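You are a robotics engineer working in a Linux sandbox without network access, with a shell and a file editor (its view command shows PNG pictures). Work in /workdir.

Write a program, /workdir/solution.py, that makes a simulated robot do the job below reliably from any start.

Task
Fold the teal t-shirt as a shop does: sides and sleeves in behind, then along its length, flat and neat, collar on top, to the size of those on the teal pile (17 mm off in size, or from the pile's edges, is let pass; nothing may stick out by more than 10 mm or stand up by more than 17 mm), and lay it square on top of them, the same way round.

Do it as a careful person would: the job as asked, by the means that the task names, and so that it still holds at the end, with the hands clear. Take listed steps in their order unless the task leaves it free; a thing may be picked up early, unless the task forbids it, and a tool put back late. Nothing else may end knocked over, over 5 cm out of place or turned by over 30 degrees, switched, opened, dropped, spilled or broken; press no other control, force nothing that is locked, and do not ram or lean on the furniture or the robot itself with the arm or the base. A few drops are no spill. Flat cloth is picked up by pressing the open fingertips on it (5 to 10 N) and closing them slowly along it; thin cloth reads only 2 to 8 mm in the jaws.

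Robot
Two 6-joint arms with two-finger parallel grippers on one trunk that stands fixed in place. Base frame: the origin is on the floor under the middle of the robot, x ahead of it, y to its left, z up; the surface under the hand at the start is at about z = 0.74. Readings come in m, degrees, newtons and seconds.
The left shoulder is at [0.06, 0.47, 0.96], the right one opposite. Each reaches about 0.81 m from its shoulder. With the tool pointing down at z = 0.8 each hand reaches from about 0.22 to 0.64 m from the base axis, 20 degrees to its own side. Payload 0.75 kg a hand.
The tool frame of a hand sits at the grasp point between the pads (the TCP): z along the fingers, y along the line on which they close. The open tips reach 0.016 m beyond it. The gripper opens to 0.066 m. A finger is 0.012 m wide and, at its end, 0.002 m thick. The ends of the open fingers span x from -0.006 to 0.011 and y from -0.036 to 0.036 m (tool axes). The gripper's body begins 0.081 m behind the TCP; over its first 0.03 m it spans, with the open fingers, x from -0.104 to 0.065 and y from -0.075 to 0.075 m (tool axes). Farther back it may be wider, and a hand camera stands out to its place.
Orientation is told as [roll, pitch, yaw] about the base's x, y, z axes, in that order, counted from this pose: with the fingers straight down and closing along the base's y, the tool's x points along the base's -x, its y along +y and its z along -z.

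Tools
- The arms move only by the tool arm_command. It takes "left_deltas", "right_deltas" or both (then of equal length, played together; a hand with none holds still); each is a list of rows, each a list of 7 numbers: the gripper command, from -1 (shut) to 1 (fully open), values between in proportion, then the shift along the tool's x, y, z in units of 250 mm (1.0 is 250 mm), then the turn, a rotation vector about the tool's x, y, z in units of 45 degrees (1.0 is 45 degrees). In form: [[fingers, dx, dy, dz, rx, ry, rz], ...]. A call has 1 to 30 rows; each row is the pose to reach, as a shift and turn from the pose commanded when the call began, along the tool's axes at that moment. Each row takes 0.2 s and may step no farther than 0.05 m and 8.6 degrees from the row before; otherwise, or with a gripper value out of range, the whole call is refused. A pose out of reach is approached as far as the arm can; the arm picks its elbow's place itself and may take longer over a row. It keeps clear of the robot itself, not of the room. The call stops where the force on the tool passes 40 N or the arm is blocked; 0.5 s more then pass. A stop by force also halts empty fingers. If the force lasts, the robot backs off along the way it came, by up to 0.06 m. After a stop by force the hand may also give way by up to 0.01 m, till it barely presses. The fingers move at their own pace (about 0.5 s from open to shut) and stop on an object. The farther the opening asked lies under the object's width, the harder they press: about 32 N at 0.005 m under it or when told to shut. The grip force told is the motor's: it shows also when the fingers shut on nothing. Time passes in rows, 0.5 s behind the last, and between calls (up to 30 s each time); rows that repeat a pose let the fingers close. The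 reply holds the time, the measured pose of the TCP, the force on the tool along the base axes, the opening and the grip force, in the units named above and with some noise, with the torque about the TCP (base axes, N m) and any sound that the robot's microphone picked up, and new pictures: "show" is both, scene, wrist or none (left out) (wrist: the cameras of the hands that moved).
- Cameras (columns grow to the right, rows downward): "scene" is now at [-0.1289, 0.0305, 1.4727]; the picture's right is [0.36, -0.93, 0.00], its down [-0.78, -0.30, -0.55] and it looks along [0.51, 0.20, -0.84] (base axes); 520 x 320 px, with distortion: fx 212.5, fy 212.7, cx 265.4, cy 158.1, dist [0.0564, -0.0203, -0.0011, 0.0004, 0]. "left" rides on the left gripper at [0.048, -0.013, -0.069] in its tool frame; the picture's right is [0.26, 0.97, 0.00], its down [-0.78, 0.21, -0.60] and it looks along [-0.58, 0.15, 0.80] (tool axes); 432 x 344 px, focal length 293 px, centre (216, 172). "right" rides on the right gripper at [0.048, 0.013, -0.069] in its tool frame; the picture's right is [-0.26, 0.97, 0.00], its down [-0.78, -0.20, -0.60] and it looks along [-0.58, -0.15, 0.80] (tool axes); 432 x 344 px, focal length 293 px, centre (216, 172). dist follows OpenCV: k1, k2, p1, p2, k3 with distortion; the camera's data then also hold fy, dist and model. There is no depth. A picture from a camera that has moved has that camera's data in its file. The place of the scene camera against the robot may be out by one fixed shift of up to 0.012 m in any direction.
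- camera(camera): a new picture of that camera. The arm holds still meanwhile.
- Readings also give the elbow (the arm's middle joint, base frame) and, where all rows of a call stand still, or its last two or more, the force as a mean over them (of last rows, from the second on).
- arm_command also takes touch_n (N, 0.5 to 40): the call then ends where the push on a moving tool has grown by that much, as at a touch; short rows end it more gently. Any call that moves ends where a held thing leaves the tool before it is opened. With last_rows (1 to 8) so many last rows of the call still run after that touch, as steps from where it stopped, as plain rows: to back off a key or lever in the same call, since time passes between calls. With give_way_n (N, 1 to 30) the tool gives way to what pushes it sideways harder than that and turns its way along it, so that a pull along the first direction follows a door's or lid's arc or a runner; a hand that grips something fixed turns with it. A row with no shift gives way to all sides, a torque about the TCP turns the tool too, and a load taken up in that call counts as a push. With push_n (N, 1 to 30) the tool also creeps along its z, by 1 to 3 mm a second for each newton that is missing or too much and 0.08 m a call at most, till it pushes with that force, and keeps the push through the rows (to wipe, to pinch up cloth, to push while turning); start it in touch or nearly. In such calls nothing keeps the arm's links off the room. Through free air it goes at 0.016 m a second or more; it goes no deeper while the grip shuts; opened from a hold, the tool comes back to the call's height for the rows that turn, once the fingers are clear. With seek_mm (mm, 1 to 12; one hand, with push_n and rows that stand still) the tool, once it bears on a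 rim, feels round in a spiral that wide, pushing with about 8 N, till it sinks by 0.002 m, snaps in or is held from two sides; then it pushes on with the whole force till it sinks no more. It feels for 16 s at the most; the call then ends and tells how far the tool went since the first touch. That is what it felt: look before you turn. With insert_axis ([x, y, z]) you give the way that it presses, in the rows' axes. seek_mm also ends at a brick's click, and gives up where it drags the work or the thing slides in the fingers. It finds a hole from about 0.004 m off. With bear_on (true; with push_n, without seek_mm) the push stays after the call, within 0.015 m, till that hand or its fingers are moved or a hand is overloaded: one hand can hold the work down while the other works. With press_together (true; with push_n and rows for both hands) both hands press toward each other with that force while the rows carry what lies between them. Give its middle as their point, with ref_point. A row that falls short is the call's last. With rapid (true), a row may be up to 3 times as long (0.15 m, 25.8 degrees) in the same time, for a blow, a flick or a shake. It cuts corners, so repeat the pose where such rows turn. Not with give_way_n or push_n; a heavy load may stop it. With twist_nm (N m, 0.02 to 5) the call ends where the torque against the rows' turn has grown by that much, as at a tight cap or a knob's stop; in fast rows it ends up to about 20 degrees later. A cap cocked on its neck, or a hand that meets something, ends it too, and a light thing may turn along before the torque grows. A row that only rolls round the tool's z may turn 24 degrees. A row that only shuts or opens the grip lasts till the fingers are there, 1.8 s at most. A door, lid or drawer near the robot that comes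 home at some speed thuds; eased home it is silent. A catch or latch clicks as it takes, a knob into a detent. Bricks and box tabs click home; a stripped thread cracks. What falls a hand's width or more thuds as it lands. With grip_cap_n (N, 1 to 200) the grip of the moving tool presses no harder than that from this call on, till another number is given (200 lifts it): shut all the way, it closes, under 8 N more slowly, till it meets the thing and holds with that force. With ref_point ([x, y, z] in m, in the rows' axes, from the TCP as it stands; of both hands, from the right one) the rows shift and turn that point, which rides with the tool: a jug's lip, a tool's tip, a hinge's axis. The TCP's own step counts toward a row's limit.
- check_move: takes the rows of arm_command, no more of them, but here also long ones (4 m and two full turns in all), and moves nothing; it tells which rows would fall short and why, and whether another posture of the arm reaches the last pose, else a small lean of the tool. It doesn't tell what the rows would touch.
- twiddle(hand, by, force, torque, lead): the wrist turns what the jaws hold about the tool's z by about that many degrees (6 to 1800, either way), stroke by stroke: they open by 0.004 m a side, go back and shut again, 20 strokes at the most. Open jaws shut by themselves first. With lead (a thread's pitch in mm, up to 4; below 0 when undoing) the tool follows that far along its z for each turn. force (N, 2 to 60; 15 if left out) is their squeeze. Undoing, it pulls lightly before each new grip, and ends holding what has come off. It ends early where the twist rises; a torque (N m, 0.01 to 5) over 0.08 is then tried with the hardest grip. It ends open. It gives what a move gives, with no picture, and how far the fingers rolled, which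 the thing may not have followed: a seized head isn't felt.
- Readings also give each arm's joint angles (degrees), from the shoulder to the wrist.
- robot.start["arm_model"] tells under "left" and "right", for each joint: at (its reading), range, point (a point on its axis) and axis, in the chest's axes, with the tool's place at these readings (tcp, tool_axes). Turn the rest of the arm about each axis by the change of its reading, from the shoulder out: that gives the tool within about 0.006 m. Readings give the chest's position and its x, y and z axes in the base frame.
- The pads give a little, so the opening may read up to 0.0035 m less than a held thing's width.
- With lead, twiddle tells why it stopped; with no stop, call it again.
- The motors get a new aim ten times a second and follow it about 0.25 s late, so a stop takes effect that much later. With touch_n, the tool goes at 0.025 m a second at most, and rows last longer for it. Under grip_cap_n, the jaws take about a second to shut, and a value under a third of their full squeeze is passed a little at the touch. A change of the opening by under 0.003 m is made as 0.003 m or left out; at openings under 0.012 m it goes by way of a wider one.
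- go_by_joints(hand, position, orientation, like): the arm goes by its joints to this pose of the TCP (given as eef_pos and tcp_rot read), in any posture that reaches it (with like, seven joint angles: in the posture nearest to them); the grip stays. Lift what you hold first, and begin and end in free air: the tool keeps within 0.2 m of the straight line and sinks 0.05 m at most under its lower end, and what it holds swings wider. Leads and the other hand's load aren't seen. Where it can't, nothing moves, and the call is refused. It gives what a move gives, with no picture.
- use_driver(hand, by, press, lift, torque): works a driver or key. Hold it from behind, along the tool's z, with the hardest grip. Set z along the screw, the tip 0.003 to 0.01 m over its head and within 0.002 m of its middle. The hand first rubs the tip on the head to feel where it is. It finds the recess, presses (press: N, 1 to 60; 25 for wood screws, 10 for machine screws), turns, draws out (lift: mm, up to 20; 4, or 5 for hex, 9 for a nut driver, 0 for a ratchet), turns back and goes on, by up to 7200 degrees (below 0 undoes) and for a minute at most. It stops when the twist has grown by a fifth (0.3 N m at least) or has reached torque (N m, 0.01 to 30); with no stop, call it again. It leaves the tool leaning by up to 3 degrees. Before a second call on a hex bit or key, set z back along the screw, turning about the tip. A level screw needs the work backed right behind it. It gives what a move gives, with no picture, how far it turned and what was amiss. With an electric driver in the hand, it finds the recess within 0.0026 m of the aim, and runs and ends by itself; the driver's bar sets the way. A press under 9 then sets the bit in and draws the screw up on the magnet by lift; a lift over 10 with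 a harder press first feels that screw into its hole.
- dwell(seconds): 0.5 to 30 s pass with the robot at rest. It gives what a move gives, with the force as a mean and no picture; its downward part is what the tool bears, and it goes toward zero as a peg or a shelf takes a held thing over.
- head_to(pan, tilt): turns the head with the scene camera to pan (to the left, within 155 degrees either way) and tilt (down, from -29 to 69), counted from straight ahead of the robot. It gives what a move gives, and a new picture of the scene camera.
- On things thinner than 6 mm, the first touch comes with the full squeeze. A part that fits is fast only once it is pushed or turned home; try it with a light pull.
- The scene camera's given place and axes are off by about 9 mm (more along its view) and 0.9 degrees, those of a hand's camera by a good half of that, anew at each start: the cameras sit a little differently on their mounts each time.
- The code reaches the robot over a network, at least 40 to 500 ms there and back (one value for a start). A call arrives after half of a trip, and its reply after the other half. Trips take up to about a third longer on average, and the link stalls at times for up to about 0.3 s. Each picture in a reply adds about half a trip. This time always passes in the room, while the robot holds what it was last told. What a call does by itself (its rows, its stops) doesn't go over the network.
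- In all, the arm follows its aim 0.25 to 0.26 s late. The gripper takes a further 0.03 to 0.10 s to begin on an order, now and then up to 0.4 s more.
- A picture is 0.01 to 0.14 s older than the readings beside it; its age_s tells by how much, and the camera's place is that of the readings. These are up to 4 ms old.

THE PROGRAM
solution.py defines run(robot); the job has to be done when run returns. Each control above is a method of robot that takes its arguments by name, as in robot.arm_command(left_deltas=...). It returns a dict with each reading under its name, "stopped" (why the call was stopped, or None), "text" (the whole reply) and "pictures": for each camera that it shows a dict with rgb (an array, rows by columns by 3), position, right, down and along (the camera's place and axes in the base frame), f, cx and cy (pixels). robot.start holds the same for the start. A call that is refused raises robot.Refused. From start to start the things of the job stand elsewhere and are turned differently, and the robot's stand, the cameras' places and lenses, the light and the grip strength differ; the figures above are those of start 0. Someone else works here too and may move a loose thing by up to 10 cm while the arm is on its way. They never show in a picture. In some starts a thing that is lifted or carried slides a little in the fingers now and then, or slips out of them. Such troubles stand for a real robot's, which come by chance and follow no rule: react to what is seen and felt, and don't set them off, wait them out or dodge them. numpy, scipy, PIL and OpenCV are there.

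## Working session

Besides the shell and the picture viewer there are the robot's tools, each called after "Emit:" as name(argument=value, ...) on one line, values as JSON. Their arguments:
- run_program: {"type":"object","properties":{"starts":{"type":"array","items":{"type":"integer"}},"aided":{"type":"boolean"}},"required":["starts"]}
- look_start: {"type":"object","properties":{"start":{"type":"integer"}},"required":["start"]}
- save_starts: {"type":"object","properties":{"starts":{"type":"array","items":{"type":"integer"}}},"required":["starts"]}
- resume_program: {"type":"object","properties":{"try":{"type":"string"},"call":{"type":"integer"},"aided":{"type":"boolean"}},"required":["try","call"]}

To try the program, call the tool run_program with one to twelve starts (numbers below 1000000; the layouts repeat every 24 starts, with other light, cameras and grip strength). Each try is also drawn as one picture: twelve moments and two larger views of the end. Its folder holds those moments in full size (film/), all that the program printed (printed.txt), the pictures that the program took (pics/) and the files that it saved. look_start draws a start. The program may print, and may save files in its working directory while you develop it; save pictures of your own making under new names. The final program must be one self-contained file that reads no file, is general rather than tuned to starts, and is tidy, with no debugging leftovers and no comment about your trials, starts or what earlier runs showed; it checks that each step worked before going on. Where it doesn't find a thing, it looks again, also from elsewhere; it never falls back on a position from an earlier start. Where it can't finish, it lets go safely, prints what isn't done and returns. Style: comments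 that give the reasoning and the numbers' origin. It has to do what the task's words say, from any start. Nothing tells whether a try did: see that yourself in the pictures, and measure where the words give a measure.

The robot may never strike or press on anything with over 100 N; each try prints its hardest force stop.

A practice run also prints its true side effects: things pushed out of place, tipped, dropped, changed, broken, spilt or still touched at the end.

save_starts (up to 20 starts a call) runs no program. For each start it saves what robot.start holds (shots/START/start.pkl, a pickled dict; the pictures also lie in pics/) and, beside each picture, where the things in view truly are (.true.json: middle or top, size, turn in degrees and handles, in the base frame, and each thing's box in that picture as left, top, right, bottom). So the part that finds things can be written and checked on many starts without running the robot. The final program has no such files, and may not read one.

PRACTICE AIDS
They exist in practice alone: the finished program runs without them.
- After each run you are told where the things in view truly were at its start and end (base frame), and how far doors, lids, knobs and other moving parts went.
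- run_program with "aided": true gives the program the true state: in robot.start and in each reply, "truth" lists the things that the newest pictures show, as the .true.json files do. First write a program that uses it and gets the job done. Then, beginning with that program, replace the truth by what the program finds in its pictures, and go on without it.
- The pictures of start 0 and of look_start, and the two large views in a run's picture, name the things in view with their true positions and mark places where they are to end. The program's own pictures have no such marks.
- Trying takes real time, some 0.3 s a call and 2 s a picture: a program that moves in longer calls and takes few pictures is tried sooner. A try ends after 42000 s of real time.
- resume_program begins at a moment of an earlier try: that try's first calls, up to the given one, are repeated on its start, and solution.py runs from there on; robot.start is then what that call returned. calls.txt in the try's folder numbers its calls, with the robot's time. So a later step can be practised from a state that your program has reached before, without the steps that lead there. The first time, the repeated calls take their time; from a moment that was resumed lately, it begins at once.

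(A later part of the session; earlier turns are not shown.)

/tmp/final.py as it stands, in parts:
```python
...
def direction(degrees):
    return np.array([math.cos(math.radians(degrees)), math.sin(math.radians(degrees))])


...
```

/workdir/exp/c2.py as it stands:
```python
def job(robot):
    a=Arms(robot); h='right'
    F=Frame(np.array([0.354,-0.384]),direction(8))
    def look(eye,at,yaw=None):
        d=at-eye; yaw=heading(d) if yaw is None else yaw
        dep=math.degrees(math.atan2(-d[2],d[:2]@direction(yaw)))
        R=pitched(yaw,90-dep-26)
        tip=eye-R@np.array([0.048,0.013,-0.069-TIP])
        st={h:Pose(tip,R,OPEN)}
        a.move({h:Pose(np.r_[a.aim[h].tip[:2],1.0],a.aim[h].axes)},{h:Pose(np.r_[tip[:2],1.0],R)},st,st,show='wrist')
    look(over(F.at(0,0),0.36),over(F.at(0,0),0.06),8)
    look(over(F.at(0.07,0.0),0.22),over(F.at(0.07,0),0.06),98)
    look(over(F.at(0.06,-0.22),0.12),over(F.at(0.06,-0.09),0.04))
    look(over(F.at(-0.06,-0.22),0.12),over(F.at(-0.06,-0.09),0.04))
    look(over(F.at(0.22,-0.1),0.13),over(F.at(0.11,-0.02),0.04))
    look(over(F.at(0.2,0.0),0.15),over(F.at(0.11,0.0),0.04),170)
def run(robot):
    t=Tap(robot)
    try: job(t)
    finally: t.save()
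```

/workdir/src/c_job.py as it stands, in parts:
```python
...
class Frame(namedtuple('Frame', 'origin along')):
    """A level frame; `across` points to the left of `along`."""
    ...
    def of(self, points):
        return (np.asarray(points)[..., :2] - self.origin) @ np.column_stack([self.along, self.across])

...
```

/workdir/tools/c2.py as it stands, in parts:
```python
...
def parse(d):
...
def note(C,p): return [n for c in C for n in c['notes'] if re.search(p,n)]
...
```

View /tmp/a.png

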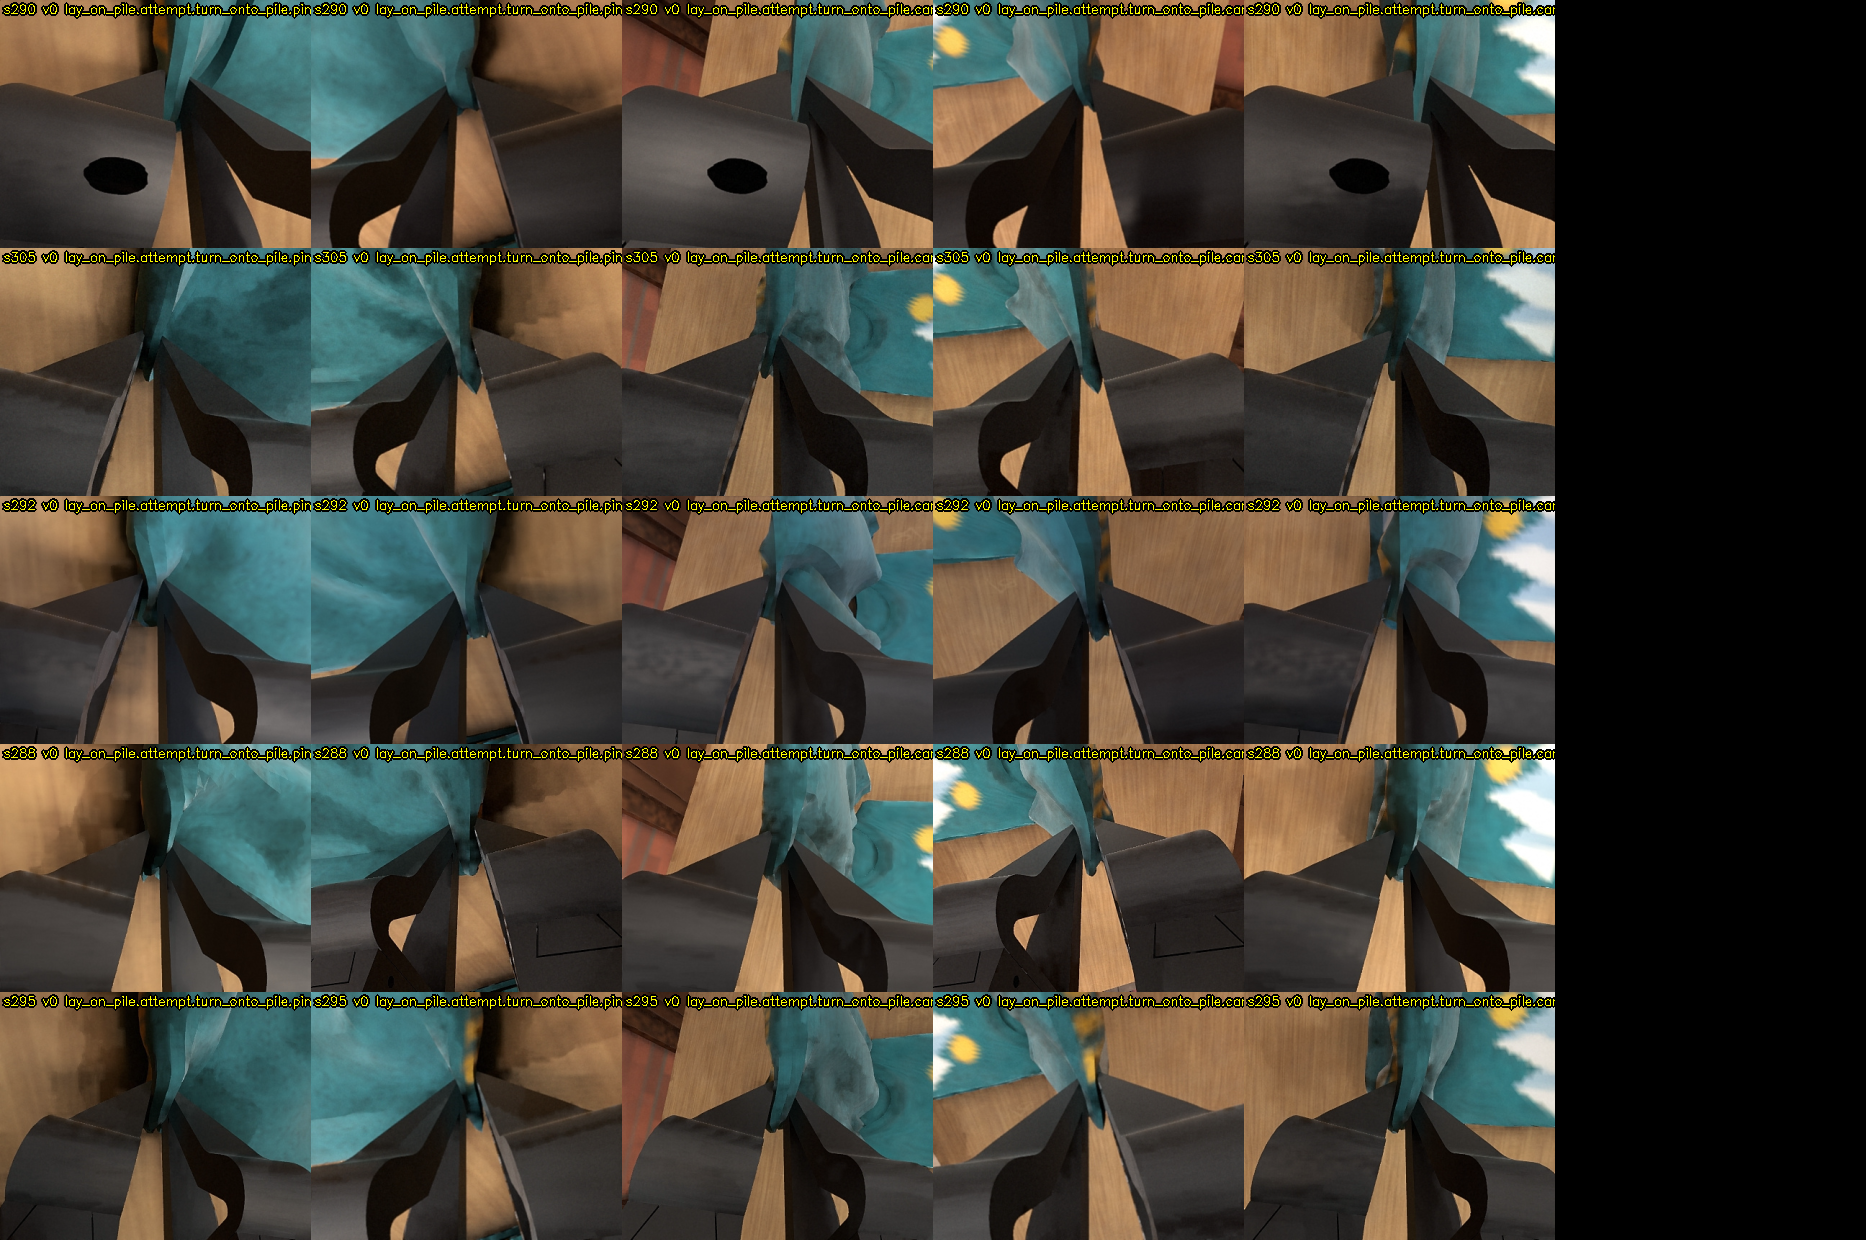

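```bash
cd /workdir && cat > tools/c4.py <<'E'
exec(open('tools/c2.py').read().split("if __name__")[0])
R=[]
for run in sys.argv[1:]:
  for d in sorted(glob.glob(f'/workdir/runs/{run}_start*')):
    try: C=parse(d)
    except FileNotFoundError: continue
    t=note(C,'TELL patted') or note(C,'TELL laid')
    if not t: continue
    m=re.match(r'TELL \w+ (\[.*?\]) (\S+) (\[\[.*\]\]) (\S+)',t[-1]); pc,yaw,cs,top=[ast.literal_eval(x) for x in m.groups()]
    P=Frame(np.array(pc[:2]),direction(yaw+90))
    ks=[i for i,c in enumerate(C) if 'turn_onto_pile.pinch!' in c['tag']]; k=ks[-1]
    rect=[n for c in C[:k] for n in c['notes'] if 'rectangle' in n][-1]; x,y,h,ln,w=map(float,re.search(r'F\((.*?),(.*?),(\S+?)\) (\S+) (\S+)$',rect).groups())
    S=Frame(np.array([x,y]),direction(h))
    def hand(i,h): return [c[h] for c in C[:i+1] if h in c][-1]
    l,r=hand(k,'left'),hand(k,'right'); e=[i for i,c in enumerate(C) if 'turn_onto_pile.carry' in c['tag']][-1]
    pre=[c for c in C[:k] if 'turn_onto' not in c['tag'] and 'oc' in c][-1]; post=C[e+1]
    q=1000*S.of(pre['oc']); n=1000*S.of(pre['neck']); q2=1000*P.of(post['oc']); n2=1000*P.of(post['neck'])
    ni=2+np.argmax(q[2:,1]); fi=5-ni; hn=ni-2; hf=1-hn
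    row=dict(new=int(run)>=93,span=1000*np.linalg.norm((l[0]-r[0])[:2]),inL=1000*(w/2-S.of(l[0])[1]),inR=1000*(w/2+S.of(r[0])[1]),dL=1000*(ln/2-S.of(l[0])[0]),dR=1000*(ln/2-S.of(r[0])[0]),gL=1000*hand(e,'left')[4],gR=1000*hand(e,'right')[4],w=1000*w,
      hn0=q[hn,1],hf0=q[hf,1],n0=n[1],hn1=q2[hn,1],hf1=q2[hf,1],n1=n2[1],hnx=q[hn,0]-n[0],hfx=q[hf,0]-n[0],cn=(n2[0]-q2[ni,0])-(q[ni,0]-n[0]),cf=(n2[0]-q2[fi,0])-(q[fi,0]-n[0]),tries=len(ks))
    R.append(row); print(d[-12:],' '.join(f'{k}={v:.0f}' if k[0]!='g' else f'{k}={v:.1f}' for k,v in row.items()))
D={k:np.array([r[k] for r in R],float) for k in R[0]}
print({k:(float(round(v.mean(),1)),float(round(v.std(),1))) for k,v in D.items()})
def fit(y,*xs):
    Y=eval(y,dict(D)); X=np.column_stack([np.ones(len(Y))]+[eval(x,dict(D)) for x in xs]); b=np.linalg.lstsq(X,Y,rcond=None)[0]; r=Y-X@b
    se=np.sqrt(np.diag(np.linalg.pinv(X.T@X))*r.var()); print(y,'sd',round(Y.std(),1),'->',round(r.std(),1),{n:f'{v:.2f}±{s:.2f}' for n,v,s in zip(('1',)+xs,b,se)})
fit('hn1-hf1','new','hn0-hf0','span','gL+gR','dL+dR','w','hnx+hfx')
fit('hn1-n1+n0','new','hn0','inL','gL','dL','hnx')
fit('hf1-n1+n0','new','hf0','inR','gR','dR','hfx','cn')
fit('cn','new','inL','gL','dL','n0')
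E
python3 tools/c4.py 084 085 086 087 088 089 095
```

```text
084_start186 new=0 span=138 inL=31 inR=18 dL=10 dR=23 gL=5.5 gR=5.5 w=186 hn0=18 hf0=-32 n0=5 hn1=33 hf1=-68 n1=-12 hnx=3 hfx=10 cn=-1 cf=14 tries=1
084_start187 new=0 span=123 inL=23 inR=34 dL=17 dR=13 gL=3.5 gR=6.0 w=180 hn0=52 hf0=-13 n0=-18 hn1=90 hf1=-54 n1=-13 hnx=-16 hfx=12 cn=-38 cf=-49 tries=1
084_start192 new=0 span=137 inL=19 inR=21 dL=9 dR=17 gL=6.3 gR=6.3 w=177 hn0=21 hf0=-18 n0=4 hn1=65 hf1=-38 n1=16 hnx=-3 hfx=15 cn=-39 cf=-12 tries=1
084_start193 new=0 span=141 inL=17 inR=22 dL=16 dR=18 gL=6.9 gR=6.3 w=180 hn0=19 hf0=-31 n0=13 hn1=74 hf1=-71 n1=23 hnx=-14 hfx=29 cn=-18 cf=-15 tries=1
084_start194 new=0 span=153 inL=18 inR=6 dL=19 dR=16 gL=6.8 gR=4.9 w=177 hn0=9 hf0=-19 n0=7 hn1=55 hf1=-30 n1=29 hnx=-3 hfx=2 cn=-21 cf=-17 tries=1
084_start196 new=0 span=151 inL=32 inR=27 dL=24 dR=25 gL=4.8 gR=6.7 w=210 hn0=93 hf0=-30 n0=-13 hn1=96 hf1=-38 n1=-3 hnx=-18 hfx=33 cn=-24 cf=-11 tries=1
086_start200 new=0 span=138 inL=37 inR=9 dL=12 dR=22 gL=5.1 gR=6.4 w=184 hn0=26 hf0=-39 n0=-27 hn1=62 hf1=-45 n1=-12 hnx=-4 hfx=-24 cn=-8 cf=-12 tries=1
086_start201 new=0 span=122 inL=37 inR=16 dL=13 dR=19 gL=7.2 gR=7.0 w=176 hn0=16 hf0=-24 n0=-1 hn1=43 hf1=-47 n1=-4 hnx=-17 hfx=-3 cn=-21 cf=-5 tries=1
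086_start202 new=0 span=124 inL=32 inR=22 dL=9 dR=13 gL=6.4 gR=5.0 w=178 hn0=11 hf0=-18 n0=9 hn1=39 hf1=-50 n1=17 hnx=-17 hfx=-10 cn=-6 cf=-11 tries=1
086_start203 new=0 span=126 inL=30 inR=24 dL=1 dR=20 gL=4.8 gR=5.7 w=179 hn0=24 hf0=-10 n0=4 hn1=77 hf1=-75 n1=-14 hnx=-8 hfx=-4 cn=-19 cf=-18 tries=1
086_start204 new=0 span=137 inL=18 inR=23 dL=8 dR=9 gL=5.6 gR=7.3 w=178 hn0=16 hf0=-60 n0=13 hn1=101 hf1=-61 n1=29 hnx=-9 hfx=24 cn=-11 cf=-9 tries=1
086_start205 new=0 span=139 inL=24 inR=22 dL=8 dR=17 gL=6.0 gR=7.0 w=184 hn0=33 hf0=-28 n0=-4 hn1=70 hf1=-72 n1=-7 hnx=-1 hfx=15 cn=-17 cf=-7 tries=1
086_start206 new=0 span=138 inL=26 inR=15 dL=25 dR=18 gL=6.6 gR=5.9 w=178 hn0=2 hf0=-31 n0=4 hn1=29 hf1=-47 n1=15 hnx=7 hfx=26 cn=-19 cf=-17 tries=1
086_start208 new=0 span=137 inL=21 inR=16 dL=16 dR=13 gL=6.2 gR=6.0 w=173 hn0=5 hf0=-24 n0=5 hn1=41 hf1=-65 n1=16 hnx=3 hfx=4 cn=-17 cf=-9 tries=1
086_start209 new=0 span=141 inL=26 inR=11 dL=10 dR=19 gL=5.1 gR=6.6 w=178 hn0=13 hf0=-16 n0=4 hn1=65 hf1=-52 n1=14 hnx=-2 hfx=1 cn=-29 cf=-13 tries=1
086_start210 new=0 span=140 inL=30 inR=29 dL=11 dR=25 gL=7.0 gR=6.5 w=199 hn0=76 hf0=-23 n0=16 hn1=108 hf1=-90 n1=7 hnx=-29 hfx=-3 cn=-30 cf=-5 tries=1
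086_start211 new=0 span=131 inL=18 inR=30 dL=6 dR=15 gL=6.2 gR=6.2 w=180 hn0=25 hf0=-30 n0=-1 hn1=37 hf1=-56 n1=5 hnx=-1 hfx=-3 cn=-13 cf=-15 tries=1
087_start216 new=0 span=146 inL=22 inR=25 dL=9 dR=17 gL=5.1 gR=6.1 w=193 hn0=26 hf0=-10 n0=-15 hn1=43 hf1=-46 n1=-15 hnx=-6 hfx=-10 cn=-37 cf=-1 tries=1
087_start217 new=0 span=139 inL=18 inR=32 dL=10 dR=12 gL=7.2 gR=5.8 w=190 hn0=27 hf0=8 n0=1 hn1=53 hf1=-32 n1=8 hnx=-9 hfx=5 cn=-42 cf=7 tries=1
087_start218 new=0 span=146 inL=22 inR=15 dL=17 dR=11 gL=6.5 gR=6.1 w=182 hn0=15 hf0=-11 n0=11 hn1=59 hf1=-59 n1=19 hnx=-5 hfx=17 cn=-30 cf=-19 tries=1
087_start219 new=0 span=134 inL=23 inR=24 dL=-1 dR=12 gL=4.8 gR=6.7 w=181 hn0=12 hf0=2 n0=1 hn1=60 hf1=-50 n1=-13 hnx=1 hfx=2 cn=-24 cf=4 tries=1
087_start224 new=0 span=124 inL=46 inR=21 dL=3 dR=15 gL=6.9 gR=6.3 w=190 hn0=28 hf0=-5 n0=-7 hn1=43 hf1=-40 n1=-1 hnx=-18 hfx=5 cn=-27 cf=7 tries=1
087_start225 new=0 span=133 inL=39 inR=15 dL=13 dR=22 gL=7.0 gR=5.3 w=186 hn0=19 hf0=-6 n0=9 hn1=48 hf1=-49 n1=20 hnx=-17 hfx=-14 cn=-20 cf=-5 tries=1
087_start227 new=0 span=131 inL=30 inR=24 dL=0 dR=17 gL=5.0 gR=8.0 w=184 hn0=23 hf0=3 n0=-7 hn1=73 hf1=-46 n1=-21 hnx=5 hfx=10 cn=-14 cf=8 tries=1
087_start228 new=0 span=120 inL=20 inR=36 dL=-2 dR=8 gL=5.0 gR=6.9 w=175 hn0=21 hf0=9 n0=15 hn1=47 hf1=-34 n1=19 hnx=-4 hfx=1 cn=-18 cf=2 tries=1
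087_start230 new=0 span=136 inL=25 inR=16 dL=22 dR=15 gL=6.4 gR=6.9 w=176 hn0=-6 hf0=-25 n0=3 hn1=37 hf1=-55 n1=17 hnx=-0 hfx=15 cn=-46 cf=-21 tries=1
087_start231 new=0 span=137 inL=19 inR=21 dL=3 dR=1 gL=7.5 gR=6.0 w=176 hn0=25 hf0=-23 n0=2 hn1=35 hf1=-82 n1=3 hnx=-1 hfx=3 cn=-20 cf=1 tries=1
087_start234 new=0 span=124 inL=34 inR=25 dL=17 dR=21 gL=6.2 gR=6.5 w=183 hn0=40 hf0=-3 n0=-11 hn1=30 hf1=-64 n1=-11 hnx=-8 hfx=-9 cn=-20 cf=8 tries=1
087_start235 new=0 span=128 inL=20 inR=33 dL=4 dR=21 gL=4.4 gR=7.0 w=179 hn0=30 hf0=-7 n0=2 hn1=78 hf1=-60 n1=-14 hnx=-11 hfx=6 cn=-9 cf=-6 tries=1
088_start242 new=0 span=136 inL=25 inR=18 dL=11 dR=12 gL=7.8 gR=7.4 w=179 hn0=16 hf0=-20 n0=9 hn1=69 hf1=-8 n1=30 hnx=-3 hfx=9 cn=-46 cf=-18 tries=1
088_start243 new=0 span=126 inL=23 inR=34 dL=0 dR=15 gL=4.9 gR=5.7 w=181 hn0=15 hf0=-5 n0=9 hn1=57 hf1=-72 n1=3 hnx=-13 hfx=-9 cn=-30 cf=-4 tries=1
088_start245 new=0 span=133 inL=29 inR=18 dL=16 dR=27 gL=3.8 gR=6.4 w=180 hn0=12 hf0=-10 n0=-1 hn1=52 hf1=-89 n1=-16 hnx=10 hfx=-7 cn=-19 cf=-14 tries=1
088_start248 new=0 span=121 inL=46 inR=20 dL=8 dR=16 gL=5.3 gR=5.9 w=187 hn0=22 hf0=-13 n0=-15 hn1=52 hf1=-35 n1=-0 hnx=-20 hfx=-5 cn=-25 cf=-16 tries=1
088_start249 new=0 span=124 inL=33 inR=18 dL=-4 dR=5 gL=6.3 gR=6.8 w=175 hn0=13 hf0=-33 n0=-5 hn1=44 hf1=-48 n1=-13 hnx=-11 hfx=16 cn=-15 cf=-5 tries=2
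088_start251 new=0 span=130 inL=37 inR=26 dL=1 dR=21 gL=4.4 gR=6.5 w=192 hn0=33 hf0=-76 n0=-3 hn1=57 hf1=-32 n1=-8 hnx=-14 hfx=20 cn=-15 cf=-21 tries=1
088_start253 new=0 span=132 inL=24 inR=25 dL=18 dR=14 gL=6.2 gR=5.3 w=181 hn0=15 hf0=-12 n0=7 hn1=73 hf1=-78 n1=22 hnx=-5 hfx=11 cn=-45 cf=-8 tries=1
088_start255 new=0 span=133 inL=22 inR=27 dL=2 dR=10 gL=8.3 gR=3.2 w=182 hn0=23 hf0=-6 n0=15 hn1=68 hf1=-81 n1=30 hnx=-21 hfx=-19 cn=-59 cf=-29 tries=1
088_start257 new=0 span=132 inL=32 inR=37 dL=4 dR=28 gL=2.2 gR=6.7 w=199 hn0=19 hf0=-74 n0=12 hn1=105 hf1=-57 n1=-35 hnx=20 hfx=60 cn=-17 cf=1 tries=1
089_start264 new=0 span=115 inL=24 inR=30 dL=13 dR=18 gL=6.8 gR=6.0 w=169 hn0=11 hf0=1 n0=1 hn1=19 hf1=-34 n1=2 hnx=-3 hfx=0 cn=-17 cf=-3 tries=1
089_start265 new=0 span=124 inL=19 inR=24 dL=8 dR=11 gL=6.4 gR=6.9 w=167 hn0=2 hf0=-8 n0=4 hn1=35 hf1=-46 n1=11 hnx=-5 hfx=-3 cn=-14 cf=-13 tries=1
089_start268 new=0 span=146 inL=15 inR=18 dL=21 dR=22 gL=4.6 gR=6.5 w=179 hn0=26 hf0=-22 n0=11 hn1=80 hf1=-57 n1=-2 hnx=-6 hfx=12 cn=-27 cf=-7 tries=1
089_start270 new=0 span=135 inL=33 inR=9 dL=13 dR=18 gL=4.7 gR=6.3 w=177 hn0=26 hf0=-16 n0=-11 hn1=57 hf1=-41 n1=-19 hnx=7 hfx=3 cn=-24 cf=-18 tries=1
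089_start271 new=0 span=125 inL=39 inR=18 dL=14 dR=28 gL=7.2 gR=4.1 w=181 hn0=22 hf0=-3 n0=-15 hn1=29 hf1=-101 n1=-11 hnx=22 hfx=6 cn=-58 cf=-4 tries=1
089_start276 new=0 span=117 inL=20 inR=28 dL=5 dR=11 gL=5.9 gR=7.0 w=164 hn0=15 hf0=3 n0=11 hn1=36 hf1=-7 n1=17 hnx=-11 hfx=-4 cn=-26 cf=-10 tries=1
089_start278 new=0 span=130 inL=26 inR=17 dL=18 dR=18 gL=5.9 gR=6.2 w=172 hn0=-6 hf0=-12 n0=9 hn1=29 hf1=-13 n1=21 hnx=3 hfx=7 cn=-25 cf=-7 tries=1
089_start279 new=0 span=121 inL=26 inR=23 dL=2 dR=9 gL=4.7 gR=6.8 w=170 hn0=17 hf0=-12 n0=6 hn1=32 hf1=-73 n1=6 hnx=-10 hfx=-3 cn=-47 cf=-2 tries=1
089_start280 new=0 span=128 inL=27 inR=19 dL=8 dR=17 gL=6.6 gR=8.0 w=174 hn0=18 hf0=-3 n0=0 hn1=64 hf1=-38 n1=13 hnx=-3 hfx=-6 cn=-21 cf=-13 tries=1
089_start281 new=0 span=138 inL=30 inR=11 dL=10 dR=16 gL=6.6 gR=6.6 w=180 hn0=30 hf0=-27 n0=1 hn1=53 hf1=-35 n1=11 hnx=16 hfx=19 cn=-14 cf=-2 tries=1
089_start282 new=0 span=129 inL=25 inR=24 dL=10 dR=23 gL=6.5 gR=6.1 w=178 hn0=20 hf0=5 n0=0 hn1=32 hf1=-50 n1=-2 hnx=2 hfx=-5 cn=-30 cf=5 tries=1
089_start283 new=0 span=116 inL=22 inR=33 dL=13 dR=22 gL=6.1 gR=7.5 w=170 hn0=26 hf0=-24 n0=1 hn1=55 hf1=-47 n1=11 hnx=6 hfx=22 cn=-18 cf=-2 tries=1
095_start288 new=1 span=122 inL=32 inR=26 dL=11 dR=25 gL=6.2 gR=7.0 w=179 hn0=22 hf0=-10 n0=-6 hn1=60 hf1=-31 n1=8 hnx=-1 hfx=6 cn=-27 cf=-9 tries=1
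095_start289 new=1 span=127 inL=24 inR=24 dL=21 dR=19 gL=6.0 gR=7.0 w=175 hn0=16 hf0=-25 n0=2 hn1=54 hf1=-42 n1=17 hnx=-8 hfx=24 cn=-37 cf=-14 tries=1
095_start290 new=1 span=145 inL=23 inR=13 dL=3 dR=7 gL=6.1 gR=5.1 w=181 hn0=18 hf0=-9 n0=2 hn1=107 hf1=-31 n1=22 hnx=-1 hfx=8 cn=-30 cf=-11 tries=1
095_start291 new=1 span=128 inL=25 inR=20 dL=9 dR=17 gL=4.7 gR=6.8 w=173 hn0=20 hf0=-3 n0=11 hn1=61 hf1=-59 n1=-12 hnx=-16 hfx=-2 cn=-14 cf=13 tries=1
095_start292 new=1 span=122 inL=28 inR=30 dL=22 dR=19 gL=4.4 gR=6.5 w=180 hn0=16 hf0=-23 n0=1 hn1=101 hf1=-47 n1=2 hnx=1 hfx=28 cn=-43 cf=9 tries=1
095_start293 new=1 span=126 inL=20 inR=23 dL=8 dR=16 gL=4.4 gR=7.3 w=169 hn0=17 hf0=-7 n0=1 hn1=77 hf1=-53 n1=-14 hnx=-11 hfx=1 cn=-7 cf=-15 tries=1
095_start295 new=1 span=120 inL=41 inR=17 dL=10 dR=17 gL=6.3 gR=5.9 w=178 hn0=7 hf0=-17 n0=-19 hn1=40 hf1=-18 n1=-4 hnx=-22 hfx=-27 cn=-9 cf=-4 tries=1
095_start297 new=1 span=127 inL=35 inR=14 dL=9 dR=18 gL=6.6 gR=7.4 w=176 hn0=14 hf0=-6 n0=-6 hn1=51 hf1=-77 n1=11 hnx=-3 hfx=-1 cn=-31 cf=-11 tries=1
095_start299 new=1 span=122 inL=27 inR=24 dL=1 dR=8 gL=4.3 gR=6.1 w=173 hn0=25 hf0=-18 n0=-3 hn1=41 hf1=-79 n1=-17 hnx=-22 hfx=-17 cn=-21 cf=-16 tries=1
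095_start303 new=1 span=121 inL=22 inR=27 dL=9 dR=0 gL=6.4 gR=4.2 w=169 hn0=10 hf0=-7 n0=20 hn1=33 hf1=-84 n1=16 hnx=-13 hfx=-1 cn=-42 cf=-18 tries=1
095_start305 new=1 span=142 inL=30 inR=13 dL=0 dR=18 gL=4.0 gR=7.2 w=184 hn0=16 hf0=1 n0=-4 hn1=105 hf1=-50 n1=-16 hnx=9 hfx=13 cn=-47 cf=-1 tries=1
095_start307 new=1 span=118 inL=23 inR=30 dL=15 dR=19 gL=5.4 gR=5.4 w=171 hn0=54 hf0=2 n0=13 hn1=79 hf1=-40 n1=-1 hnx=-4 hfx=27 cn=-24 cf=-2 tries=1
{'new': (0.2, 0.4), 'span': (131.0, 8.9), 'inL': (26.9, 7.1), 'inR': (22.0, 6.9), 'dL': (10.1, 6.8), 'dR': (16.4, 5.9), 'gL': (5.8, 1.1), 'gR': (6.3, 0.9), 'w': (179.6, 7.9), 'hn0': (21.4, 15.7), 'hf0': (-16.2, 16.6), 'n0': (1.4, 9.4), 'hn1': (58.0, 22.4), 'hf1': (-52.0, 19.9), 'n1': (3.3, 15.1), 'hnx': (-5.4, 10.1), 'hfx': (5.4, 14.7), 'cn': (-25.2, 12.7), 'cf': (-8.0, 10.5), 'tries': (1.0, 0.1)}
hn1-hf1 sd 30.6 -> 24.9 {'1': '25.99±103.62', 'new': '16.77±8.48', 'hn0-hf0': '0.40±0.18', 'span': '0.78±0.43', 'gL+gR': '-6.42±2.72', 'dL+dR': '-0.30±0.32', 'w': '0.28±0.60', 'hnx+hfx': '0.09±0.16'}
hn1-n1+n0 sd 28.0 -> 18.3 {'1': '132.10±16.17', 'new': '11.75±6.10', 'hn0': '0.78±0.16', 'inL': '-0.62±0.33', 'gL': '-12.10±2.20', 'dL': '-0.66±0.36', 'hnx': '0.29±0.26'}
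hf1-n1+n0 sd 19.9 -> 16.9 {'1': '-78.76±22.10', 'new': '3.91±5.58', 'hf0': '0.28±0.17', 'inR': '0.22±0.32', 'gR': '5.27±2.73', 'dR': '0.15±0.38', 'hfx': '0.35±0.19', 'cn': '0.54±0.20'}
cn sd 12.7 -> 12.2 {'1': '-12.31±10.58', 'new': '-4.29±3.98', 'inL': '0.13±0.26', 'gL': '-2.37±1.43', 'dL': '-0.19±0.23', 'n0': '-0.00±0.20'}
```

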